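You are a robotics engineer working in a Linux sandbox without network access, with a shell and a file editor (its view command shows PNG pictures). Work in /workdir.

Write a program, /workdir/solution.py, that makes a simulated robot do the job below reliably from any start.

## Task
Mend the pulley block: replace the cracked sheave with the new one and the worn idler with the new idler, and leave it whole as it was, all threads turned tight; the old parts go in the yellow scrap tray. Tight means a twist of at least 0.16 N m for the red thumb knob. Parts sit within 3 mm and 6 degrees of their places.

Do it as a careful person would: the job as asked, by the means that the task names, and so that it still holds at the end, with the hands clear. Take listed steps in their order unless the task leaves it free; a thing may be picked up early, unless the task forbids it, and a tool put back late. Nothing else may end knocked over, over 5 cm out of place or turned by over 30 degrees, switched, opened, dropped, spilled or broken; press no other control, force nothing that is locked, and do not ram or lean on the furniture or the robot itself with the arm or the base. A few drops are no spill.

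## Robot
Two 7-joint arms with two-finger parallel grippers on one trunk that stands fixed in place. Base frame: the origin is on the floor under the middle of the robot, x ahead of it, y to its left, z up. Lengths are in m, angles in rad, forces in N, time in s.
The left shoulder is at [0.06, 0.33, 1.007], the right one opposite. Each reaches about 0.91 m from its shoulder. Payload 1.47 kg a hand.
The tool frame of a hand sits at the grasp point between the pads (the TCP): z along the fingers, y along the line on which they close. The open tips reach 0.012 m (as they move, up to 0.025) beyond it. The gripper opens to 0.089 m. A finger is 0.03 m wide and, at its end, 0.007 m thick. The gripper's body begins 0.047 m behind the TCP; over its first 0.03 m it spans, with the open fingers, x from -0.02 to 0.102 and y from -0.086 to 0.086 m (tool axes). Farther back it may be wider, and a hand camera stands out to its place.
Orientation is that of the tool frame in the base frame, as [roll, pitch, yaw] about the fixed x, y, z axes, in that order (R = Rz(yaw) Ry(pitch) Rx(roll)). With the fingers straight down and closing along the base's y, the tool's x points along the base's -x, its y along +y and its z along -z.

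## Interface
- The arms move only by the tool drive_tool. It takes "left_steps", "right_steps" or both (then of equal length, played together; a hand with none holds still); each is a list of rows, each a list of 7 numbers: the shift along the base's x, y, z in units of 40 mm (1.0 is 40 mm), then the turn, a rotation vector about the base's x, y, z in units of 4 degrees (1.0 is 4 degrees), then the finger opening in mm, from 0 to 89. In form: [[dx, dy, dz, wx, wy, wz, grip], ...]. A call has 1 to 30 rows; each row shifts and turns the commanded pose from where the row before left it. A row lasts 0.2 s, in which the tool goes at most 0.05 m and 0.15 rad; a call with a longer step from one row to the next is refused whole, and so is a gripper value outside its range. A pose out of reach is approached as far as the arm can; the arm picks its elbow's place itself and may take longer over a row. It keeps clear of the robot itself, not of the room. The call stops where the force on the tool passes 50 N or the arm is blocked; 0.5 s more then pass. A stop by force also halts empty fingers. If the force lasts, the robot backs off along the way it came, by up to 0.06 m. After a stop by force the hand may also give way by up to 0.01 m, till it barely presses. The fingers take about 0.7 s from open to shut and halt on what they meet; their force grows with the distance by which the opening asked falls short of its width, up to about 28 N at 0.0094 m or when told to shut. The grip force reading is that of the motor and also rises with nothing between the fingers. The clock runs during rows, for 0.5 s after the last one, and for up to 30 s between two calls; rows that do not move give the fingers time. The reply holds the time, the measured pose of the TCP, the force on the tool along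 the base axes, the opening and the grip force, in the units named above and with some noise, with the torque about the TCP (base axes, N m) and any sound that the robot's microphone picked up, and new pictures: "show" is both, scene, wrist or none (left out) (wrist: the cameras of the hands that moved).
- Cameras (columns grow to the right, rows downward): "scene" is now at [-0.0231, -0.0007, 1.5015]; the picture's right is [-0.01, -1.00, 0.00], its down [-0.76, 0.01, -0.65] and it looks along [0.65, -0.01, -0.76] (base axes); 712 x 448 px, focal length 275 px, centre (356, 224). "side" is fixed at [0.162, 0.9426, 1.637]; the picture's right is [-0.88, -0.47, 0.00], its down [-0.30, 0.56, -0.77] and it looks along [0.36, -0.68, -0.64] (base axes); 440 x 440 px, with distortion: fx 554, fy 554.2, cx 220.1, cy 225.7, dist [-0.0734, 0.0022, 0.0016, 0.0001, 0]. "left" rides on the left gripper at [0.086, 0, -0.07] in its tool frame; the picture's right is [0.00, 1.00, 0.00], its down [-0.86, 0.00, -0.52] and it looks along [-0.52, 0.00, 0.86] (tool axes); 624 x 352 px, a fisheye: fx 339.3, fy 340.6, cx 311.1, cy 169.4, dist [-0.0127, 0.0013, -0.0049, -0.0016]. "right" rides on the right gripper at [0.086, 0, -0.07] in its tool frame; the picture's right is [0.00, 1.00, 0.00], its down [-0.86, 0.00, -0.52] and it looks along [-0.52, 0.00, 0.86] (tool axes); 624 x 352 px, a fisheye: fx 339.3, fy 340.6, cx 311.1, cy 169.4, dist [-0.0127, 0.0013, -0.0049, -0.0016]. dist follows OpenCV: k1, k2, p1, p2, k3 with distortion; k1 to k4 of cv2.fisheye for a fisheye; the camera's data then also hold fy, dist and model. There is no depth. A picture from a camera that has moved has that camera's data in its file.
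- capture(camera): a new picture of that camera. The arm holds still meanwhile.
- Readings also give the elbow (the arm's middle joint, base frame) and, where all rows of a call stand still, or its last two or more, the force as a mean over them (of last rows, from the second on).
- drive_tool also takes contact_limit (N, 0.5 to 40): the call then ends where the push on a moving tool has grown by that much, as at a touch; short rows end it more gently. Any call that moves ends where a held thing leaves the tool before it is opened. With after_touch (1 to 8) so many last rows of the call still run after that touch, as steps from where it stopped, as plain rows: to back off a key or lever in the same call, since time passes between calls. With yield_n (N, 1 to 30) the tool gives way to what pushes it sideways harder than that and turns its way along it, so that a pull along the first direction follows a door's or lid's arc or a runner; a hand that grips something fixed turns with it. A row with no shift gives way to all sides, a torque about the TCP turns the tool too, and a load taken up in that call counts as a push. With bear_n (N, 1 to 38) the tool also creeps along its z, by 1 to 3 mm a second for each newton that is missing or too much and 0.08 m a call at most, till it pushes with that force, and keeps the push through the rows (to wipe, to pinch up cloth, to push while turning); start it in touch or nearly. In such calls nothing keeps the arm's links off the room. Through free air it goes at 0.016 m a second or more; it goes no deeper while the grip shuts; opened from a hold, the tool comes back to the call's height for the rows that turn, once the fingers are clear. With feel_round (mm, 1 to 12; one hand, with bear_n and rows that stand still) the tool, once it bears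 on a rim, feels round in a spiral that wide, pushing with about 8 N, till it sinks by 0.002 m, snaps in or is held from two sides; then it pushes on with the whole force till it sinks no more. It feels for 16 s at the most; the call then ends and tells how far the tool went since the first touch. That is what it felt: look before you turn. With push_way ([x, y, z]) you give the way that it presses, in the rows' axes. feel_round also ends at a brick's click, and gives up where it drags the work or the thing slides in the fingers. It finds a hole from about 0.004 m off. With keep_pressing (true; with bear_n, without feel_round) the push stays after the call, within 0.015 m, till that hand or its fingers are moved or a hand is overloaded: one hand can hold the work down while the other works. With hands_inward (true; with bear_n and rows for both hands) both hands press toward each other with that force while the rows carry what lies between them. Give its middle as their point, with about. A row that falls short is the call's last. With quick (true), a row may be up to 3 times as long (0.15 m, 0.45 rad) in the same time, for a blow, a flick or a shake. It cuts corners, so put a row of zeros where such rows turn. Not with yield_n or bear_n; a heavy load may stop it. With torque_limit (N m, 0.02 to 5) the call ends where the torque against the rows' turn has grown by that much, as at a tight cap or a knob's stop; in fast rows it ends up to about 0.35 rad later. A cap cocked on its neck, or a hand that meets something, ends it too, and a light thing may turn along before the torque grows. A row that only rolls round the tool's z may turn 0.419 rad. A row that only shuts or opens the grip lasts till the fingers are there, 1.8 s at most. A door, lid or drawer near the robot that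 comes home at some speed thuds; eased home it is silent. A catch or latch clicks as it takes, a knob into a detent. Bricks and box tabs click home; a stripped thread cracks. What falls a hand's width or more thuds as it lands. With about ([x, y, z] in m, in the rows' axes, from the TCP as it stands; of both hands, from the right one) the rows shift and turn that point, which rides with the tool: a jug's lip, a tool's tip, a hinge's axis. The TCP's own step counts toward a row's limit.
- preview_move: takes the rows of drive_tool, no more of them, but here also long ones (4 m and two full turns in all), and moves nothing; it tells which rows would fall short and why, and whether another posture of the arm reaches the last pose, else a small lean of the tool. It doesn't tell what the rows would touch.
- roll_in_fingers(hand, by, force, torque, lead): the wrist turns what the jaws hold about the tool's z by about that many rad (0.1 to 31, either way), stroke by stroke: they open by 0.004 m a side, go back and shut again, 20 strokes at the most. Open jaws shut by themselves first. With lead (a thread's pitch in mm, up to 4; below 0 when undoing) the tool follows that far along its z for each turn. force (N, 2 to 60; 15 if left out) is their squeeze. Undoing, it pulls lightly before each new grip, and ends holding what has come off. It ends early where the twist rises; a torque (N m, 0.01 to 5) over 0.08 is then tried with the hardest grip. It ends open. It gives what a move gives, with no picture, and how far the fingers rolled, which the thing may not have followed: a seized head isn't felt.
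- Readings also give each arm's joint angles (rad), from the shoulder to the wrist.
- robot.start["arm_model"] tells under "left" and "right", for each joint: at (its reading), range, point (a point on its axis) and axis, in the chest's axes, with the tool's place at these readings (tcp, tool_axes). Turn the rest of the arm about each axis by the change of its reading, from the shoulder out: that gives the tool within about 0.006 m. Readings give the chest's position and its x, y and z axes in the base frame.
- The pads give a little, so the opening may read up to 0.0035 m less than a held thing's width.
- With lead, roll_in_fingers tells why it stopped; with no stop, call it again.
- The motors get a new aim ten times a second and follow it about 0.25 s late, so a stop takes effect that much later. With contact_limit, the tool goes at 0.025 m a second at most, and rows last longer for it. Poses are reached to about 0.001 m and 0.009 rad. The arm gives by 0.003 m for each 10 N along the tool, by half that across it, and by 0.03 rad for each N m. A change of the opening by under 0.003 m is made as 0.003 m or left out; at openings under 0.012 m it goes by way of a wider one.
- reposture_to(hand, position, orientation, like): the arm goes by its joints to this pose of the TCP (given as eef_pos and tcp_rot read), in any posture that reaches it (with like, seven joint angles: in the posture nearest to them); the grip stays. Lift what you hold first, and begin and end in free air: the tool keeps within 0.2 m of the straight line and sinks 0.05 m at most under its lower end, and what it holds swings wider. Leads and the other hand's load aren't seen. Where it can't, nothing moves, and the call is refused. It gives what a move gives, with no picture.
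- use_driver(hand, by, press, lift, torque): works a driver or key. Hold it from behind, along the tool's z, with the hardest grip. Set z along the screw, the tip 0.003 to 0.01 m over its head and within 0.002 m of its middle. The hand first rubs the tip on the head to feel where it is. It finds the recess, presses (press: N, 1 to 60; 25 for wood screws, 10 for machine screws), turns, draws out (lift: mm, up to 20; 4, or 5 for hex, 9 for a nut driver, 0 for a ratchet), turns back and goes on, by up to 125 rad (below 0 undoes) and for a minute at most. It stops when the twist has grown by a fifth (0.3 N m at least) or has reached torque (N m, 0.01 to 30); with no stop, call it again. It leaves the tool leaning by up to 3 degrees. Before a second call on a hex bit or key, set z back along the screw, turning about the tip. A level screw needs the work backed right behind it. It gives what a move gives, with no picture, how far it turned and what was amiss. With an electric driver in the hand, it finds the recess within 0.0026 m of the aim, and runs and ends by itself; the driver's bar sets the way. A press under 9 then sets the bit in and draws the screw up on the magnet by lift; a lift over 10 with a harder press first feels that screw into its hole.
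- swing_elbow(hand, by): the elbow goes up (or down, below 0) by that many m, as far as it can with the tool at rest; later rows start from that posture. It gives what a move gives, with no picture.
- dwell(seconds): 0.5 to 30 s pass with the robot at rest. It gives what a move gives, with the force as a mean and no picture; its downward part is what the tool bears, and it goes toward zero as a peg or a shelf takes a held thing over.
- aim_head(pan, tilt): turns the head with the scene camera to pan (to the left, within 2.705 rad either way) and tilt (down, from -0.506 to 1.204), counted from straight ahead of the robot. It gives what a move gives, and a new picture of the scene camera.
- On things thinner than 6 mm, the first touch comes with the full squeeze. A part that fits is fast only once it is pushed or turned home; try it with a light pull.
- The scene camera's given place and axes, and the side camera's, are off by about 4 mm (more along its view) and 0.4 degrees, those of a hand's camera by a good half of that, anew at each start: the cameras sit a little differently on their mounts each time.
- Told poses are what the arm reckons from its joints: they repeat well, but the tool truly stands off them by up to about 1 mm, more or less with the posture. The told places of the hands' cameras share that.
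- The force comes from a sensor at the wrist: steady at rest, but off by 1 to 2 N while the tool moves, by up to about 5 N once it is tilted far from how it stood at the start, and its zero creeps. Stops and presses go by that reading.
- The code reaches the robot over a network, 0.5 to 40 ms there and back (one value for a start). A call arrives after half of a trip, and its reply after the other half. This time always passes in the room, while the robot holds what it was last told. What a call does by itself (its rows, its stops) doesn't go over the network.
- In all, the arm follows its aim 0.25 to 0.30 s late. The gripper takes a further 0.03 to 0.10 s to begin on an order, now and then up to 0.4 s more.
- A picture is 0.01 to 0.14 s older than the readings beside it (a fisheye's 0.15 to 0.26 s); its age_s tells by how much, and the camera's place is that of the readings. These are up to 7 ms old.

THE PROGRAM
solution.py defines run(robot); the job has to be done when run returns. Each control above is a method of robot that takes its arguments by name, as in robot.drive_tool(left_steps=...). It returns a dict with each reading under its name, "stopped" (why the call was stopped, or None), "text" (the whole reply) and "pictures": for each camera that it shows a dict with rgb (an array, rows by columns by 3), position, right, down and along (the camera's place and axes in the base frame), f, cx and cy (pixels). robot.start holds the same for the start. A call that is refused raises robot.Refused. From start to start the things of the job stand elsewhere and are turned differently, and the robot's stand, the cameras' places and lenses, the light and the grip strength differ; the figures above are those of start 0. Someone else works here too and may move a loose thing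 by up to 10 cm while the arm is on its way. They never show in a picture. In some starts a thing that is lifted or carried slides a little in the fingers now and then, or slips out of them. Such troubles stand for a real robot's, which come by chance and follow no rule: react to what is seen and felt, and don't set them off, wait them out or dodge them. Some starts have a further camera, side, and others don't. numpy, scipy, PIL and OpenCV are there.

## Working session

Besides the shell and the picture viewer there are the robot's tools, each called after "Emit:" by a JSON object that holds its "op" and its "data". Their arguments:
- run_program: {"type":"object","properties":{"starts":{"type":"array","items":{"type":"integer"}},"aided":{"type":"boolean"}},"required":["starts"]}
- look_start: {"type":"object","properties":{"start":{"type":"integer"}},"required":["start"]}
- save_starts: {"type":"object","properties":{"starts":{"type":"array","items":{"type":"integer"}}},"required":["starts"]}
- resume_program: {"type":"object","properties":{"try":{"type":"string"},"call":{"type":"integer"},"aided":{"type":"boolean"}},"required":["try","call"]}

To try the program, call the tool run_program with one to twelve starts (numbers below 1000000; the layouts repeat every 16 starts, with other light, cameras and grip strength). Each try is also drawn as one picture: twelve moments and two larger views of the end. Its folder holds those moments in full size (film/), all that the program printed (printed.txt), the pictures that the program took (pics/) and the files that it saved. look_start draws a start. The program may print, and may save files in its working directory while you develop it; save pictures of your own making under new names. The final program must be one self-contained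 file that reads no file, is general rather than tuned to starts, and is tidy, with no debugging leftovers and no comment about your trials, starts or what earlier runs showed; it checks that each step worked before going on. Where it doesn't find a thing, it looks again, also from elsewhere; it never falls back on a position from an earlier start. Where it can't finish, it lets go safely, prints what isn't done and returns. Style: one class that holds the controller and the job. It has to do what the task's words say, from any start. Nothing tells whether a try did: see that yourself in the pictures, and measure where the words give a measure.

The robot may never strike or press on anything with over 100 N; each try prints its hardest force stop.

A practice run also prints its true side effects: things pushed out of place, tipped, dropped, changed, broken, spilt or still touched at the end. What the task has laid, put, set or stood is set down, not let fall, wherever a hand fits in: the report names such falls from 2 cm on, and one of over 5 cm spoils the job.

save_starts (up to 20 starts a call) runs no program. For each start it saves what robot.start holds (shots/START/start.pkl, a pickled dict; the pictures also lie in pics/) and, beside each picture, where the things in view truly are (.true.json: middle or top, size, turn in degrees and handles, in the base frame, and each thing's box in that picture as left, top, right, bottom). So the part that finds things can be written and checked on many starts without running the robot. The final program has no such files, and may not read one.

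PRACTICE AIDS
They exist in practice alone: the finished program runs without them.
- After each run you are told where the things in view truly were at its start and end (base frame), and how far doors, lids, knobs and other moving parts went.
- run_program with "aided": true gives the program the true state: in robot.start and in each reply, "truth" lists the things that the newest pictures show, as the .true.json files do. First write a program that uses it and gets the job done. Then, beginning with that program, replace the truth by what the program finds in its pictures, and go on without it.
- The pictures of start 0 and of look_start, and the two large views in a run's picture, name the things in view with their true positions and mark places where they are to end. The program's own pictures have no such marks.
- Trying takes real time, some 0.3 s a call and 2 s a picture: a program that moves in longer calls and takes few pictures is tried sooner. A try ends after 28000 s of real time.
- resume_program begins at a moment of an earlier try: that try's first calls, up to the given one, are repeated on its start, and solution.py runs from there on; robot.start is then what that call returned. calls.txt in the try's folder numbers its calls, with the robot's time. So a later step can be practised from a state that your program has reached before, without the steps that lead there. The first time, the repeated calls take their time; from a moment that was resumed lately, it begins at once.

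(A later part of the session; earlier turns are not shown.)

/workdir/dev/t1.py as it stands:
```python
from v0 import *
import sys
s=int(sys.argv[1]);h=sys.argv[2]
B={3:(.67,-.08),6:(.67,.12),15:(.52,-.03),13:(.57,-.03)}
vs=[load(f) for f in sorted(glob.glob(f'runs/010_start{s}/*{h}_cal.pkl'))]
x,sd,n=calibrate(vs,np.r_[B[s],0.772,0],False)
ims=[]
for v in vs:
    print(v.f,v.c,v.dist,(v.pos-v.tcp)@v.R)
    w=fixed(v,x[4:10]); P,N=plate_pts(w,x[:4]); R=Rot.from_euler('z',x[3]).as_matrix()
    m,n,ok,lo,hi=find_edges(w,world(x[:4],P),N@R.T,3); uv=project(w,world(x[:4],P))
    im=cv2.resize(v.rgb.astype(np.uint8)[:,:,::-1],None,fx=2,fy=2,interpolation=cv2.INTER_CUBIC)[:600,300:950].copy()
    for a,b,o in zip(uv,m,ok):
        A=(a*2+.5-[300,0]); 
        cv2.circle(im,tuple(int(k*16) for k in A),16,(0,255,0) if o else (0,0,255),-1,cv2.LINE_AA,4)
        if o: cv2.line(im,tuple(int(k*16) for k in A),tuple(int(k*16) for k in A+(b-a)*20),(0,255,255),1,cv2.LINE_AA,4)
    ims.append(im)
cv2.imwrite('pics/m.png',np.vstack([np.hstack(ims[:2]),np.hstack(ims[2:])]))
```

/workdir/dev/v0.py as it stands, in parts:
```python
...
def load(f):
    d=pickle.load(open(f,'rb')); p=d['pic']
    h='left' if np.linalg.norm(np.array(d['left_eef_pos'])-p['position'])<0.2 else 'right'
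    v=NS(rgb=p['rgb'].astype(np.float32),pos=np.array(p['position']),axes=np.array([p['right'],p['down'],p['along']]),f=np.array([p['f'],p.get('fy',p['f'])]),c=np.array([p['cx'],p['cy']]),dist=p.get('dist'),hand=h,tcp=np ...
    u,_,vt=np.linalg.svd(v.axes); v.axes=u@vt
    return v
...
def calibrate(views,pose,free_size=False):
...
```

View /workdir/pics/m.png

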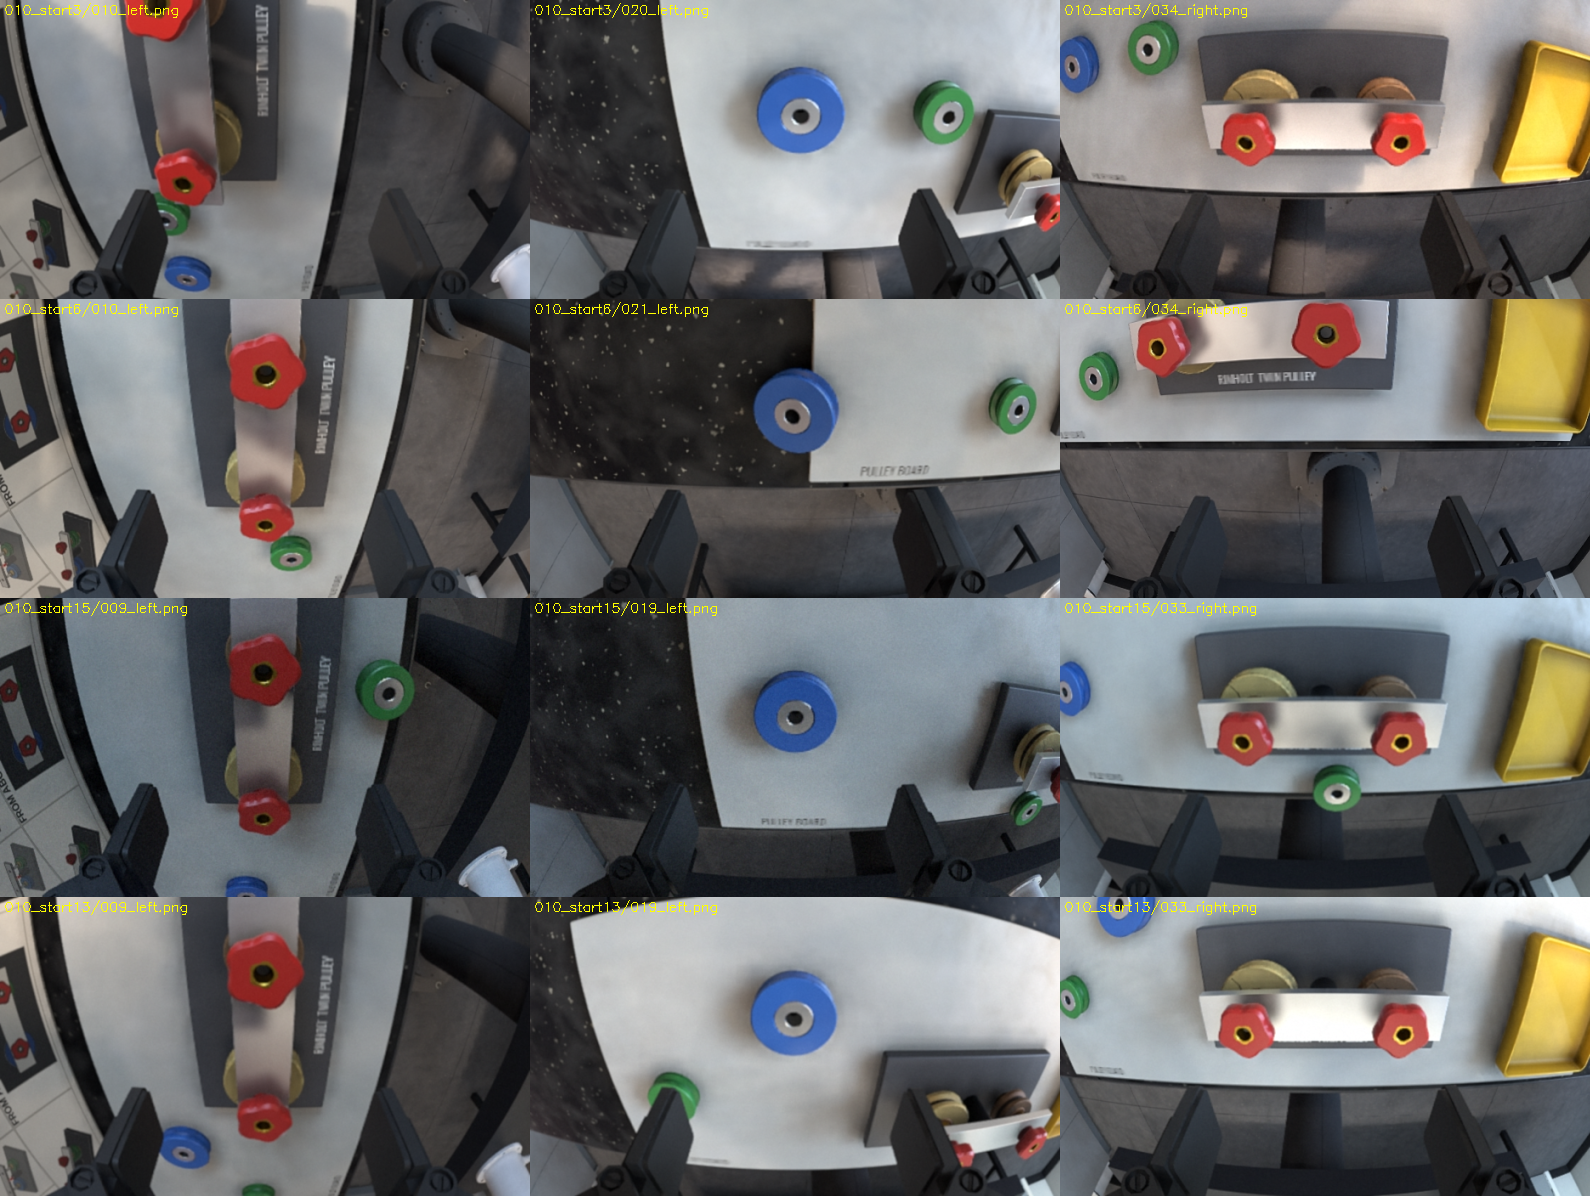

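```bash
cd /workdir && python3 dev/t1.py 15 left
```

```text
[339.3 340.6] [311.1 169.4] [-0.0127  0.0013 -0.0049 -0.0016] [ 0.08470117  0.00070617 -0.06929959]
[339.3 340.6] [311.1 169.4] [-0.0127  0.0013 -0.0049 -0.0016] [ 0.08479986 -0.00075858 -0.06969956]
[339.3 340.6] [311.1 169.4] [-0.0127  0.0013 -0.0049 -0.0016] [ 0.08610143 -0.00066887 -0.06929962]
[339.3 340.6] [311.1 169.4] [-0.0127  0.0013 -0.0049 -0.0016] [ 0.0859999   0.00076684 -0.06939769]
```

```bash
cd /workdir && cat > dev/t2.py <<'EOF'
from v0 import *
np.set_printoptions(precision=2,suppress=True,linewidth=200)
B={3:(.67,-.08),6:(.67,.12),15:(.52,-.03),13:(.57,-.03)}
for s,b in B.items():
    for h in ('left','right'):
        vs=[load(f) for f in sorted(glob.glob(f'runs/010_start{s}/*{h}_cal.pkl'))]
        D=np.array([v.pos-v.tcp-v.R@[0.086,0,-0.07] for v in vs])*1e3
        A=[v.axes@v.R for v in vs]
        print(s,h,'world off',D.ravel(),'rot',np.array([np.degrees(Rot.from_matrix(a@A[0].T).magnitude()) for a in A]),A[0][2]*100)
        for v in vs: v.pos=v.tcp+v.R@[0.086,0,-0.07]
        x,sd,n=calibrate(vs,np.r_[b,0.772,0],False)
        print('     err',(x[:3]-[*b,0.772])*1e3,'yaw%.2f'%np.degrees(x[3]),'cam',x[4:7]*1e3,np.degrees(x[7:10]),'sd%.2f'%sd,n)
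EOF
python3 dev/t2.py
```

```text
3 left world off [-0.5  -0.71 -0.5  -1.24 -0.06 -0.33 -1.26 -0.64 -0.37 -1.03 -1.06 -0.37] rot [0.   0.01 0.1  0.06] [-51.68  -0.01  85.61]
     err [-0.18 -0.32 -0.  ] yaw-0.02 cam [-1.12  2.07  0.42] [-0.06 -0.04  0.  ] sd0.31 [90, 82, 82, 121]
3 right world off [ 1.64 -0.1   0.07  1.21 -0.64  0.47  0.7  -0.29  0.4   1.03  0.24  0.17] rot [0.   0.06 0.13 0.12] [-51.55  -0.05  85.69]
     err [-0.22  0.21 -0.01] yaw-0.12 cam [ 1.28 -0.33 -3.57] [-0.05  0.18  0.08] sd0.25 [109, 109, 110, 100]
6 left world off [-0.06  0.51 -0.13 -0.67  0.94 -0.23 -0.64  0.72 -0.53 -0.82  0.43 -0.41] rot [0.   0.07 0.15 0.22] [-51.62  -0.01  85.65]
     err [-0.18 -0.18 -0.01] yaw-0.01 cam [-0.16  0.35 -3.56] [-0.18 -0.08 -0.05] sd0.34 [107, 107, 111, 107]
6 right world off [ 0.26 -1.    0.13  0.05 -1.2   0.5  -0.7  -1.01  0.3   0.13 -0.4   0.1 ] rot [0.   0.08 0.09 0.16] [-51.77  -0.06  85.56]
     err [-0.24  1.15  0.  ] yaw0.12 cam [-0.78 -0.6  -0.27] [ 0.11 -0.18 -0.08] sd0.32 [102, 78, 77, 101]
15 left world off [ 1.3   0.7  -0.7   0.76  1.2  -0.3   0.1   0.67 -0.7   0.77  0.   -0.6 ] rot [0.   0.11 0.14 0.09] [-51.71  -0.02  85.59]
     err [-0.13 -0.07 -0.02] yaw-0.16 cam [  1.57   1.2  -10.81] [-0.17 -0.06 -0.07] sd0.29 [81, 105, 109, 101]
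15 right world off [-0.2   0.06  0.5  -0.77 -0.32  0.16 -1.02  0.14  0.26 -0.57  0.22  0.36] rot [0.   0.16 0.2  0.09] [-51.58   0.09  85.67]
     err [-0.52  0.68  0.  ] yaw-0.11 cam [ 0.49 -1.09  1.27] [-0.01  0.2   0.11] sd0.31 [104, 99, 104, 110]
13 left world off [-0.54  0.79 -0.07 -0.64  1.26 -0.17 -1.    0.59 -0.5  -0.53  0.11 -0.06] rot [0.   0.1  0.07 0.06] [-51.63   0.01  85.64]
     err [-1.02  0.8  -0.01] yaw-0.24 cam [ 0.86  0.39 -3.71] [-0.18  0.15  0.07] sd0.29 [109, 109, 112, 108]
13 right world off [ 0.2  -0.81  0.1  -0.24 -1.44  0.17 -0.2  -0.89  0.1   0.12 -0.5   0.4 ] rot [0.   0.09 0.06 0.1 ] [-51.74  -0.08  85.57]
     err [ 0.43  0.13 -0.  ] yaw-0.03 cam [0.78 1.09 0.54] [-0.34  0.17  0.09] sd0.28 [112, 105, 114, 107]
```

View /workdir/pics/m.png

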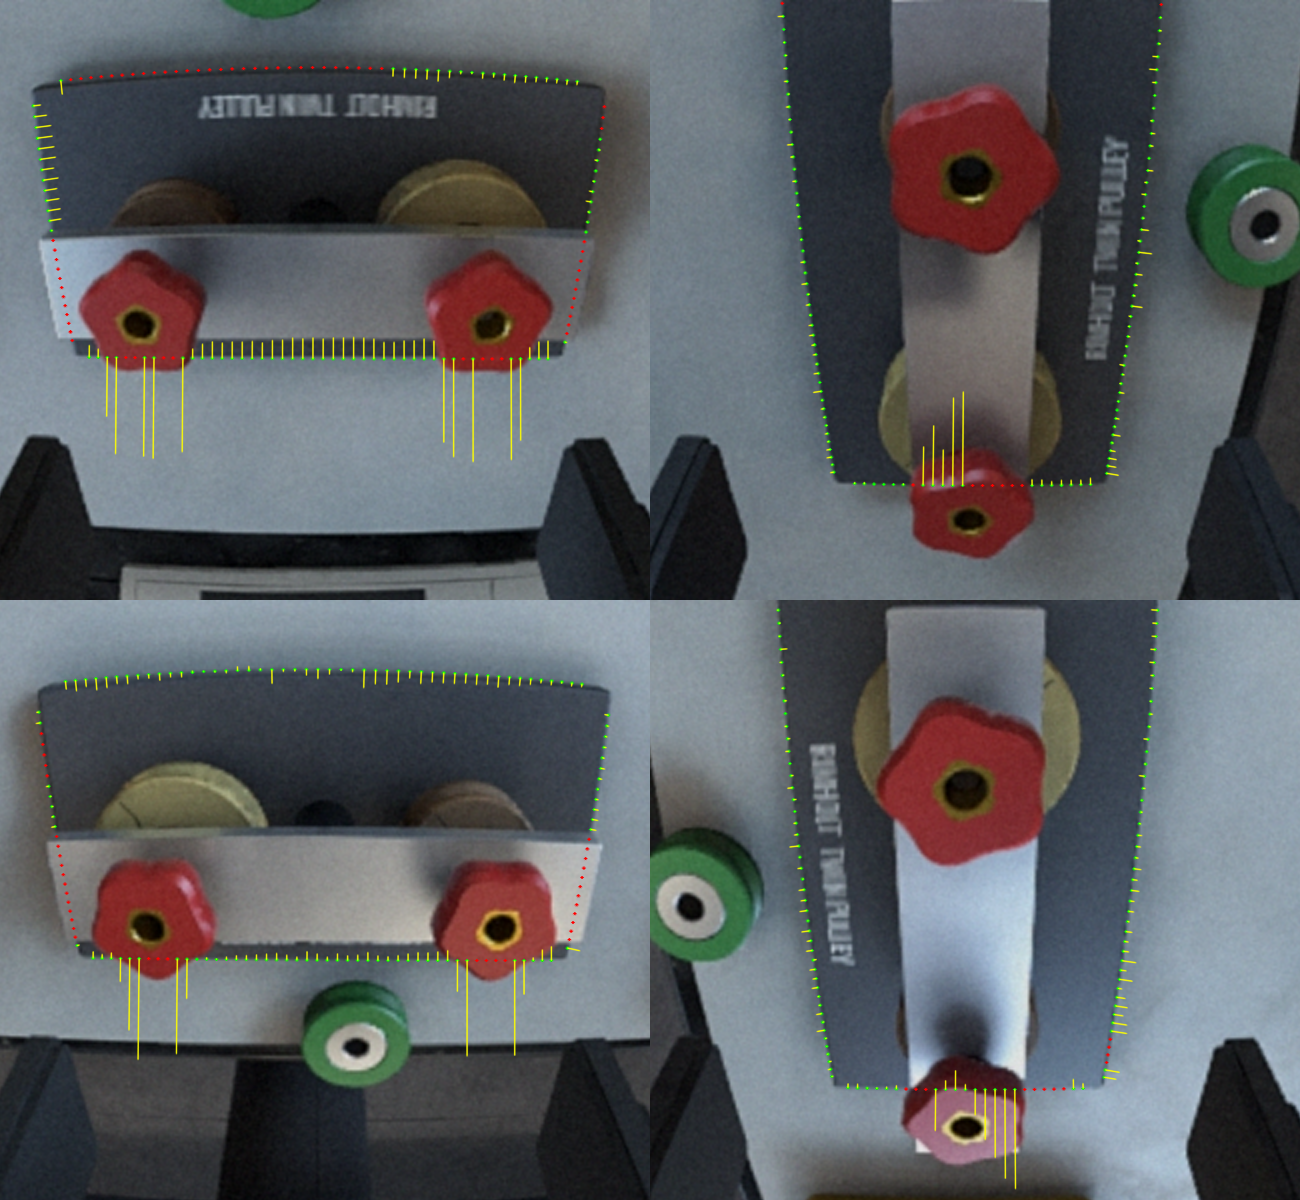

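```bash
cd /workdir && cat > dev/t3.py <<'EOF'
from v0 import *
np.set_printoptions(precision=4,suppress=True,linewidth=200)
ims=[]
for k in (1,2):
    vs=[load(sorted(glob.glob(f'runs/010_start{s}/*left_cal.pkl'))[k]) for s in (15,13)]
    for v in vs: print(v.name,v.tcp,v.pos,v.f,v.c,v.dist)
    g=[np.clip(v.rgb.mean(2)/np.percentile(v.rgb,90)*200,0,255) for v in vs]
    ims.append(cv2.resize(np.dstack([g[0],g[0],g[1]]).astype(np.uint8),None,fx=1.6,fy=1.6))
cv2.imwrite('pics/m.png',np.vstack(ims))
import pickle
for s in range(16):
    p=pickle.load(open(f'shots/{s}/start.pkl','rb'))['pictures']
    print(s,[(c,p[c]['f'],p[c]['cx'],p[c]['cy']) for c in ('left','right','scene')],p['left']['dist'])
EOF
python3 dev/t3.py
```

```text
runs/010_start15/snap_002_left_cal.pkl [ 0.5206 -0.029   0.9055] [ 0.5213 -0.1138  0.9752] [339.3 340.6] [311.1 169.4] [-0.0127  0.0013 -0.0049 -0.0016]
runs/010_start13/snap_002_left_cal.pkl [ 0.5699 -0.0301  0.9045] [ 0.5691 -0.1147  0.9745] [339.3 340.6] [311.1 169.4] [-0.0127  0.0013 -0.0049 -0.0016]
runs/010_start15/snap_003_left_cal.pkl [ 0.5204 -0.029   0.9303] [ 0.6065 -0.0282  0.9996] [339.3 340.6] [311.1 169.4] [-0.0127  0.0013 -0.0049 -0.0016]
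runs/010_start13/snap_003_left_cal.pkl [ 0.5701 -0.0293  0.9298] [ 0.6551 -0.0286  0.9993] [339.3 340.6] [311.1 169.4] [-0.0127  0.0013 -0.0049 -0.0016]
0 [('left', 339.3, 311.1, 169.4), ('right', 339.3, 311.1, 169.4), ('scene', 275.0, 356.0, 224.0)] [-0.0127  0.0013 -0.0049 -0.0016]
1 [('left', 339.3, 311.1, 169.4), ('right', 339.3, 311.1, 169.4), ('scene', 293.1, 356.0, 224.0)] [-0.0127  0.0013 -0.0049 -0.0016]
2 [('left', 339.3, 311.1, 169.4), ('right', 339.3, 311.1, 169.4), ('scene', 294.8, 356.0, 224.0)] [-0.0127  0.0013 -0.0049 -0.0016]
3 [('left', 339.3, 311.1, 169.4), ('right', 339.3, 311.1, 169.4), ('scene', 311.2, 356.0, 224.0)] [-0.0127  0.0013 -0.0049 -0.0016]
4 [('left', 339.3, 311.1, 169.4), ('right', 339.3, 311.1, 169.4), ('scene', 282.7, 356.0, 224.0)] [-0.0127  0.0013 -0.0049 -0.0016]
5 [('left', 339.3, 311.1, 169.4), ('right', 339.3, 311.1, 169.4), ('scene', 276.3, 356.0, 224.0)] [-0.0127  0.0013 -0.0049 -0.0016]
6 [('left', 339.3, 311.1, 169.4), ('right', 339.3, 311.1, 169.4), ('scene', 291.1, 356.0, 224.0)] [-0.0127  0.0013 -0.0049 -0.0016]
7 [('left', 339.3, 311.1, 169.4), ('right', 339.3, 311.1, 169.4), ('scene', 363.0, 356.0, 224.0)] [-0.0127  0.0013 -0.0049 -0.0016]
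8 [('left', 339.3, 311.1, 169.4), ('right', 339.3, 311.1, 169.4), ('scene', 332.1, 356.0, 224.0)] [-0.0127  0.0013 -0.0049 -0.0016]
9 [('left', 339.3, 311.1, 169.4), ('right', 339.3, 311.1, 169.4), ('scene', 269.9, 356.0, 224.0)] [-0.0127  0.0013 -0.0049 -0.0016]
10 [('left', 339.3, 311.1, 169.4), ('right', 339.3, 311.1, 169.4), ('scene', 334.9, 356.0, 224.0)] [-0.0127  0.0013 -0.0049 -0.0016]
11 [('left', 339.3, 311.1, 169.4), ('right', 339.3, 311.1, 169.4), ('scene', 351.5, 356.0, 224.0)] [-0.0127  0.0013 -0.0049 -0.0016]
12 [('left', 339.3, 311.1, 169.4), ('right', 339.3, 311.1, 169.4), ('scene', 306.6, 356.0, 224.0)] [-0.0127  0.0013 -0.0049 -0.0016]
13 [('left', 339.3, 311.1, 169.4), ('right', 339.3, 311.1, 169.4), ('scene', 352.2, 356.0, 224.0)] [-0.0127  0.0013 -0.0049 -0.0016]
14 [('left', 339.3, 311.1, 169.4), ('right', 339.3, 311.1, 169.4), ('scene', 320.0, 356.0, 224.0)] [-0.0127  0.0013 -0.0049 -0.0016]
15 [('left', 339.3, 311.1, 169.4), ('right', 339.3, 311.1, 169.4), ('scene', 291.4, 356.0, 224.0)] [-0.0127  0.0013 -0.0049 -0.0016]
```

View /workdir/pics/m.png

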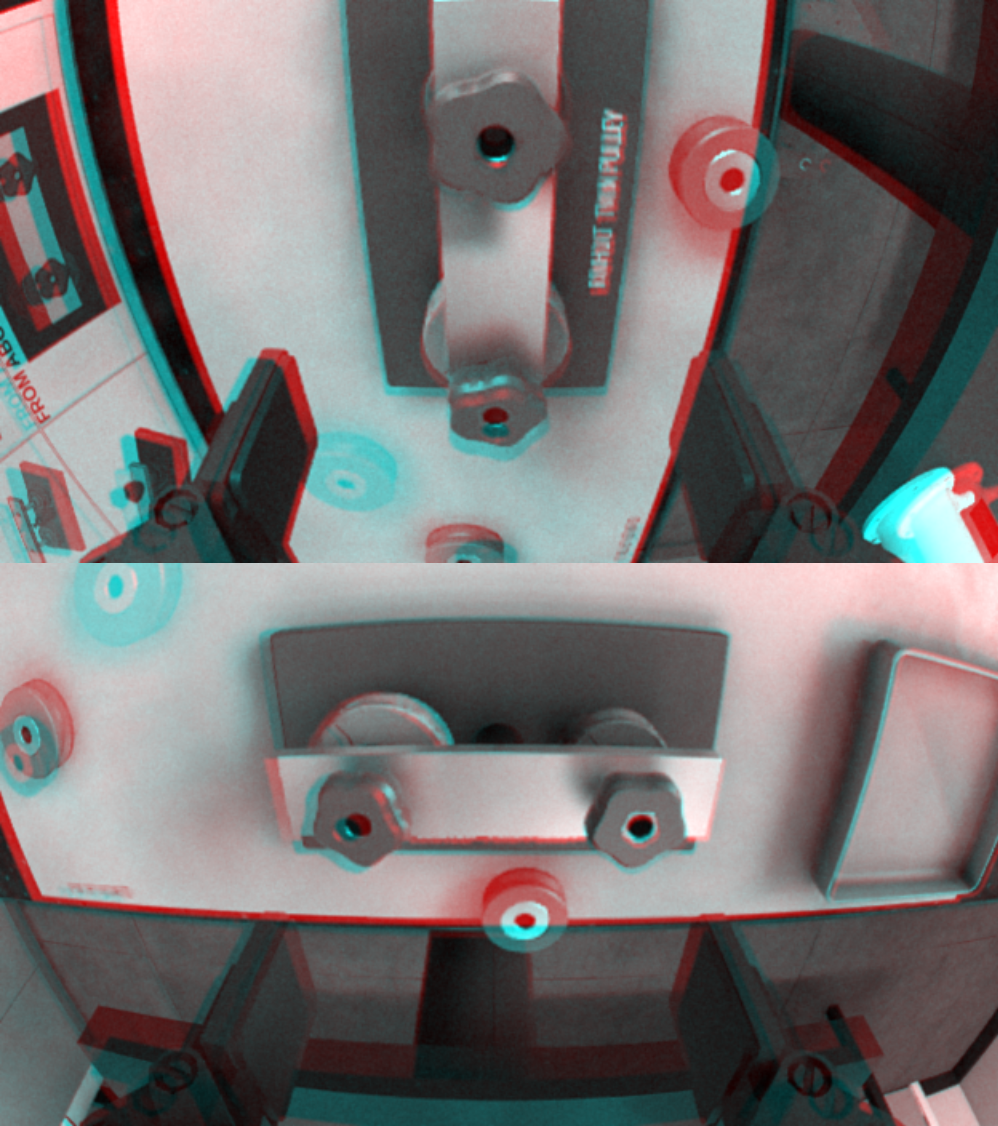

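```bash
cd /workdir; ls; cat dev/lib.py; cat dev/v0.py
```

```text
dev
pics
runs
shots
solution.py
start0
import numpy as np, cv2, pickle, json
from scipy.spatial.transform import Rotation as Rot
PI=np.pi
def down(yaw,lean=0.):
    return Rot.from_euler('z', yaw).as_matrix() @ Rot.from_euler('y', lean).as_matrix() @ np.diag([-1., 1., -1.])
def tip(w): return np.interp(w,[0,10,20,34,46,58,70,89],[24.4,25.1,25.3,24.7,23.2,21.4,18.7,12.1])/1000

class C:
    def __init__(s, robot):
        s.r = robot; s.st = dict(robot.start); s.n = 0; s.last=robot.start
        s.grip = {h: min(89., s.st[h+'_grip_width']*1000) for h in ('left','right')}
        s.p={};s.yaw={};s.lean={}
        for h in ('left','right'):
            s.p[h]=s.pos(h); R=s.rot(h)
            y=np.arctan2(-R[0,1],R[1,1]); j=s.st[h+'_joint angles'][6]
            est=(j+2.7)*(1 if h=='left' else -1)
            s.yaw[h]=y+2*PI*np.round((est-y)/(2*PI)); s.lean[h]=0.
    def upd(s, rep, tag=''):
        s.st.update(rep); s.last = rep
        return rep
    def pos(s,h): return np.array(s.st[h+'_eef_pos'])
    def rot(s,h): return Rot.from_euler('xyz', s.st[h+'_tcp_rot']).as_matrix()
    def extra(s):
        return ' | '.join(l for l in s.last['text'].split('\n') if not l.startswith(('left_','right_','time','chest','head','left joints','right joints')))[:150]
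    def say(s,h,tag=''):
        st=s.st
        print(tag,'t',st['time'],'p',st[h+'_eef_pos'],'r',st[h+'_tcp_rot'],'F',st[h+'_force'],'T',st[h+'_ft_torque'],'w',st[h+'_grip_width'],'gf',st[h+'_grasp_force'],'j7',st[h+'_joint angles'][6],s.extra())
    def move(s,h,p=None,yaw=None,lean=None,grip=None,step=0.04,turn=0.14,still=0,**kw):
        p0,y0,l0=s.p[h],s.yaw[h],s.lean[h]
        p=p0 if p is None else np.array(p,float); y=y0 if yaw is None else yaw; l=l0 if lean is None else lean
        if grip is not None: s.grip[h]=grip
        d=p-p0
        n=int(max(1,np.ceil(np.linalg.norm(d)/step-1e-6),np.ceil(np.hypot(y-y0,l-l0)/turn-1e-6)))
        Rs=[down(y0+(y-y0)*i/n,l0+(l-l0)*i/n) for i in range(n+1)]
        rows=[[*map(float,d/n/0.04),*map(float,np.degrees(Rot.from_matrix(b@a.T).as_rotvec())/4),float(s.grip[h])] for a,b in zip(Rs,Rs[1:])]
        rows+=[[0,0,0,0,0,0,float(s.grip[h])]]*still
        s.p[h],s.yaw[h],s.lean[h]=p,y,l
        for i in range(0,len(rows),30):
            rep=s.upd(s.r.drive_tool(**{h+'_steps':rows[i:i+30]},**kw))
            if rep['stopped']:
                u=d/max(1e-9,np.linalg.norm(d))
                s.p[h]=p0+u*((s.pos(h)-p0)@u)
                if abs(y-y0)>1e-3:
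                    R=s.rot(h); ym=np.arctan2(-R[0,1],R[1,1]); mid=(y+y0)/2
                    s.yaw[h]=ym+2*PI*np.round((mid-ym)/(2*PI))
                break
        return rep
    def z(s,h,z,**kw):
        p=s.p[h].copy(); p[2]=z
        return s.move(h,p,**kw)
    def jaw(s,h,mm):
        s.grip[h]=mm
        return s.upd(s.r.drive_tool(**{h+'_steps':[[0,0,0,0,0,0,float(mm)]]}))
    def snap(s,cam,tag):
        rep=s.upd(s.r.capture(camera=cam))
        pic=rep['pictures'][cam]
        d={k:v for k,v in s.st.items() if k not in('pictures',)}
        d['pic']=pic
        pickle.dump(d,open(f'snap_{s.n:03d}_{tag}.pkl','wb')); s.n+=1
        return pic
    def tr(s,*names):
        for t in s.st['truth']:
            if t['name'] in names: print('   TRUTH',t['name'],t['centre'],t['yaw'],t['tilt'],t['foot_top_z'])
import numpy as np, cv2, pickle, glob
from types import SimpleNamespace as NS
from scipy.spatial.transform import Rotation as Rot
from scipy.optimize import least_squares
from scipy.ndimage import map_coordinates
def load(f):
    d=pickle.load(open(f,'rb')); p=d['pic']
    h='left' if np.linalg.norm(np.array(d['left_eef_pos'])-p['position'])<0.2 else 'right'
    v=NS(rgb=p['rgb'].astype(np.float32),pos=np.array(p['position']),axes=np.array([p['right'],p['down'],p['along']]),f=np.array([p['f'],p.get('fy',p['f'])]),c=np.array([p['cx'],p['cy']]),dist=p.get('dist'),hand=h,tcp=np.array(d[h+'_eef_pos']),R=Rot.from_euler('xyz',d[h+'_tcp_rot']).as_matrix(),w=d[h+'_grip_width'],truth=d.get('truth'),name=f)
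    u,_,vt=np.linalg.svd(v.axes); v.axes=u@vt
    return v
def fixed(v,d):
    w=NS(**vars(v)); w.pos=v.pos+d[:3]@v.axes; w.axes=Rot.from_rotvec(d[3:]).as_matrix().T@v.axes; return w
def project(v,P):
    q=(np.asarray(P)-v.pos)@v.axes.T
    if v.dist is None: return q[...,:2]/q[...,2:]*v.f+v.c
    r=np.maximum(np.hypot(q[...,0],q[...,1]),1e-9); t=np.arctan2(r,q[...,2]); k=v.dist
    td=t*(1+t*t*(k[0]+t*t*(k[1]+t*t*(k[2]+t*t*k[3]))))
    return q[...,:2]*(td/r)[...,None]*v.f+v.c
def rect(v,c,z,half,res):
    g=np.arange(-half,half+1e-9,res); X,Y=np.meshgrid(c[0]-g,c[1]-g,indexing='ij')
    uv=project(v,np.stack([X,Y,np.full_like(X,z)],-1)).astype(np.float32)
    return cv2.remap(v.rgb,uv[...,0],uv[...,1],cv2.INTER_CUBIC)
def plate_pts(v,pose,hx=0.055,hy=0.1):
    x,y,z,a=pose; R=Rot.from_euler('z',a).as_matrix(); cam=(v.pos-[x,y,z])@R
    P=[];N=[]
    for ax,s in ((0,1),(0,-1),(1,1),(1,-1)):
        h=(hx,hy); t=np.arange(-(0.1,0.055)[ax]+0.006,(0.1,0.055)[ax]-0.005,0.004)
        p=np.zeros((len(t),3)); p[:,ax]=s*h[ax]; p[:,1-ax]=t; p[:,2]=0 if cam[ax]*s>(0.055,0.1)[ax] else 0.014
        n=np.zeros_like(p); n[:,ax]=s; P.append(p);N.append(n)
    return np.vstack(P),np.vstack(N)
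def world(pose,P): return P@Rot.from_euler('z',pose[3]).as_matrix().T+pose[:3]
def find_edges(v,P,N,reach):
    uv=project(v,P); T=np.cross(N,[0,0,1.]); t=project(v,P+T*1e-3)-uv; t/=np.linalg.norm(t,axis=1)[:,None]
    n=np.stack([t[:,1],-t[:,0]],1); n*=np.sign(np.sum(n*(project(v,P+N*1e-3)-uv),1))[:,None]
    s=np.arange(-reach-4,reach+4.01,0.5)
    g=uv[:,None,None]+s[None,:,None,None]*n[:,None,None]+np.array([-2,-1,0,1,2])[None,None,:,None]*t[:,None,None]
    L=map_coordinates(v.rgb.mean(2),[g[...,1],g[...,0]],order=1,cval=np.nan).mean(2)
    D=L[:,4:]-L[:,:-4]; sd=s[2:-2]
    ok=np.isfinite(L).all(1); D=np.nan_to_num(D); L=np.nan_to_num(L)
    k=np.argmax(D[:,4:-4],1)+4; i=np.arange(len(P))
    w=np.stack([D[i,k+j] for j in range(-3,4)],1); w=np.maximum(w-0.4*D[i,k][:,None],1e-6)
    off=sd[k]+0.5*(w*np.arange(-3,4)).sum(1)/w.sum(1)
    lo=L[i,k+2-6]; hi=L[i,k+2+6]
    ok&=(hi>1.25*lo)&(hi-lo>15)
    return uv+off[:,None]*n,n,ok,lo,hi
def calibrate(views,pose,free_size=False):
    x=np.r_[pose,np.zeros(6),0,0]
    for reach in (14,7,3,2):
        obs=[]
        for v in views:
            w=fixed(v,x[4:10]); P,N=plate_pts(w,x[:4]); R=Rot.from_euler('z',x[3]).as_matrix()
            m,n,ok,lo,hi=find_edges(w,world(x[:4],P+N*x[10+(P[:,2]>0)][:,None]),N@R.T,reach)
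            obs.append((v,P[ok],N[ok],m[ok],n[ok]))
        def res(x):
            r=[np.sum((project(fixed(v,x[4:10]),world(x[:4],P+N*x[10+(P[:,2]>0)][:,None]))-m)*n,1) for v,P,N,m,n in obs]
            r=np.concatenate(r); s=reach/6; r=np.sign(r)*s*np.sqrt(np.log1p((r/s)**2))
            return np.r_[r,x[4:7]/0.002,x[7:10]/0.004,(x[2]-pose[2])/0.0001,x[10:]/(0.002 if free_size else 1e-6)]
        o=least_squares(res,x,x_scale=0.001); x=o.x
    return x,np.std(o.fun[:-9]),[len(t[1]) for t in obs]
if __name__=='__main__':
    np.set_printoptions(precision=2,suppress=True,linewidth=200)
    B={3:(.67,-.08),6:(.67,.12),15:(.52,-.03),13:(.57,-.03)}
    for s,b in B.items():
        for h in ('left','right'):
            vs=[load(f) for f in sorted(glob.glob(f'runs/010_start{s}/*{h}_cal.pkl'))]
            for fs in (False,True):
                x,sd,n=calibrate(vs,np.r_[b,0.772,0],fs)
                print(s,h,'err',(x[:3]-[*b,0.772])*1e3,'yaw%.2f'%np.degrees(x[3]),'cam',x[4:7]*1e3,np.degrees(x[7:10]),'size',x[10:]*1e3,'sd%.2f'%sd,n)
```

```bash
cd /workdir; ls dev runs runs/010_start3 shots/0 shots/0/pics; cat dev/e8.py; cat dev/t3.py; cat dev/mont.py
```

```text
dev:
e1.py
e2.py
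e3.py
e4.py
e5.py
e6.py
e7.py
e8.py
lib.py
mont.py
t1.py
t2.py
t3.py
v0.py

runs:
002_start1
003_start1
004_start1
005_start1
006_start1
007_start1
008_start1
009_start1
010_start13
010_start15
010_start3
010_start6

runs/010_start3:
calls.txt
film
film.png
pics
printed.txt
snap_000_scene.pkl
snap_001_left_cal.pkl
snap_002_left_cal.pkl
snap_003_left_cal.pkl
snap_004_left_cal.pkl
snap_005_left_sheave.pkl
snap_006_left_idler.pkl
snap_007_right_cal.pkl
snap_008_right_cal.pkl
snap_009_right_cal.pkl
snap_010_right_cal.pkl
snap_011_right_tray.pkl
solution.py

shots/0:
pics
start.pkl

shots/0/pics:
000_left.json
000_left.png
000_left.true.json
000_right.json
000_right.png
000_right.true.json
000_scene.json
000_scene.png
000_scene.true.json
000_side.json
000_side.png
000_side.true.json
def run(robot):
    c=C(robot)
    T={t['name']:np.array(t.get('centre',t.get('top'))) for t in robot.start['truth']}
    b=T['cover bar'][:2]
    SG={'left':1,'right':-1}
    c.move('right',[0.33,-0.43,1.05],step=0.05); c.move('left',[0.33,0.43,1.05],step=0.05)
    c.snap('scene','scene')
    for h in ('left','right'):
        s=SG[h]; sh=np.array([0.06,0.33*s])
        def near(p,r=0.68):
            d=p-sh; n=np.linalg.norm(d); return sh+d*min(1,r/n)
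        p=near(b)
        c.move(h,[*p,0.93],step=0.05,still=2); c.say(h); c.snap(h,h+'_cal')
        for k,z in ((1,0.905),(2,0.93),(3,0.905)):
            c.move(h,yaw=s*k*PI/2,turn=0.419); c.z(h,z,still=2); c.say(h); c.snap(h,h+'_cal')
        c.move(h,yaw=s*PI,turn=0.419)
        if h=='left':
            for n in ('new sheave','new idler'):
                if n in T: c.move(h,[*near(T[n][:2]),0.89],step=0.05,still=2); c.snap(h,h+'_'+n[4:])
        else:
            c.move(h,[*near(T['scrap'][:2]),0.91],step=0.05,still=2); c.snap(h,h+'_tray')
            if abs(b[0]-0.52)<0.01:
                c.move(h,[b[0],b[1]-0.135,0.89],yaw=-PI,grip=0); c.z(h,0.802)
                for lim in (4,8,12,18,25):
                    c.move(h,[b[0],b[1]-0.108,0.802],step=0.002,contact_limit=lim); c.say(h,f'push{lim}')
                    c.snap('scene','p'); c.tr('pulley bracket','cover bar')
                    if not c.last.get('stopped') and c.pos(h)[1]>b[1]-0.109: break
                c.move(h,[b[0],b[1]-0.135,0.802]); c.z(h,0.9)
        c.move(h,[0.33,0.43*s,1.05],step=0.05)
from v0 import *
np.set_printoptions(precision=4,suppress=True,linewidth=200)
ims=[]
for k in (1,2):
    vs=[load(sorted(glob.glob(f'runs/010_start{s}/*left_cal.pkl'))[k]) for s in (15,13)]
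    for v in vs: print(v.name,v.tcp,v.pos,v.f,v.c,v.dist)
    g=[np.clip(v.rgb.mean(2)/np.percentile(v.rgb,90)*200,0,255) for v in vs]
    ims.append(cv2.resize(np.dstack([g[0],g[0],g[1]]).astype(np.uint8),None,fx=1.6,fy=1.6))
cv2.imwrite('pics/m.png',np.vstack(ims))
import pickle
for s in range(16):
    p=pickle.load(open(f'shots/{s}/start.pkl','rb'))['pictures']
    print(s,[(c,p[c]['f'],p[c]['cx'],p[c]['cy']) for c in ('left','right','scene')],p['left']['dist'])
import sys,cv2,numpy as np
# usage: mont.py out cols scale files...
out,cols,sc=sys.argv[1],int(sys.argv[2]),float(sys.argv[3])
ims=[]
for f in sys.argv[4:]:
    im=cv2.imread(f); im=cv2.resize(im,None,fx=sc,fy=sc,interpolation=cv2.INTER_CUBIC if sc>1 else cv2.INTER_AREA)
    cv2.putText(im,'/'.join(f.split('/')[-3:]).replace('/pics',''),(4,14),0,0.45,(0,255,255),1); ims.append(im)
H=max(i.shape[0] for i in ims);W=max(i.shape[1] for i in ims)
ims=[cv2.copyMakeBorder(i,0,H-i.shape[0],0,W-i.shape[1],0) for i in ims]
while len(ims)%cols: ims.append(np.zeros_like(ims[0]))
cv2.imwrite(out,np.vstack([np.hstack(ims[r:r+cols]) for r in range(0,len(ims),cols)]))
```

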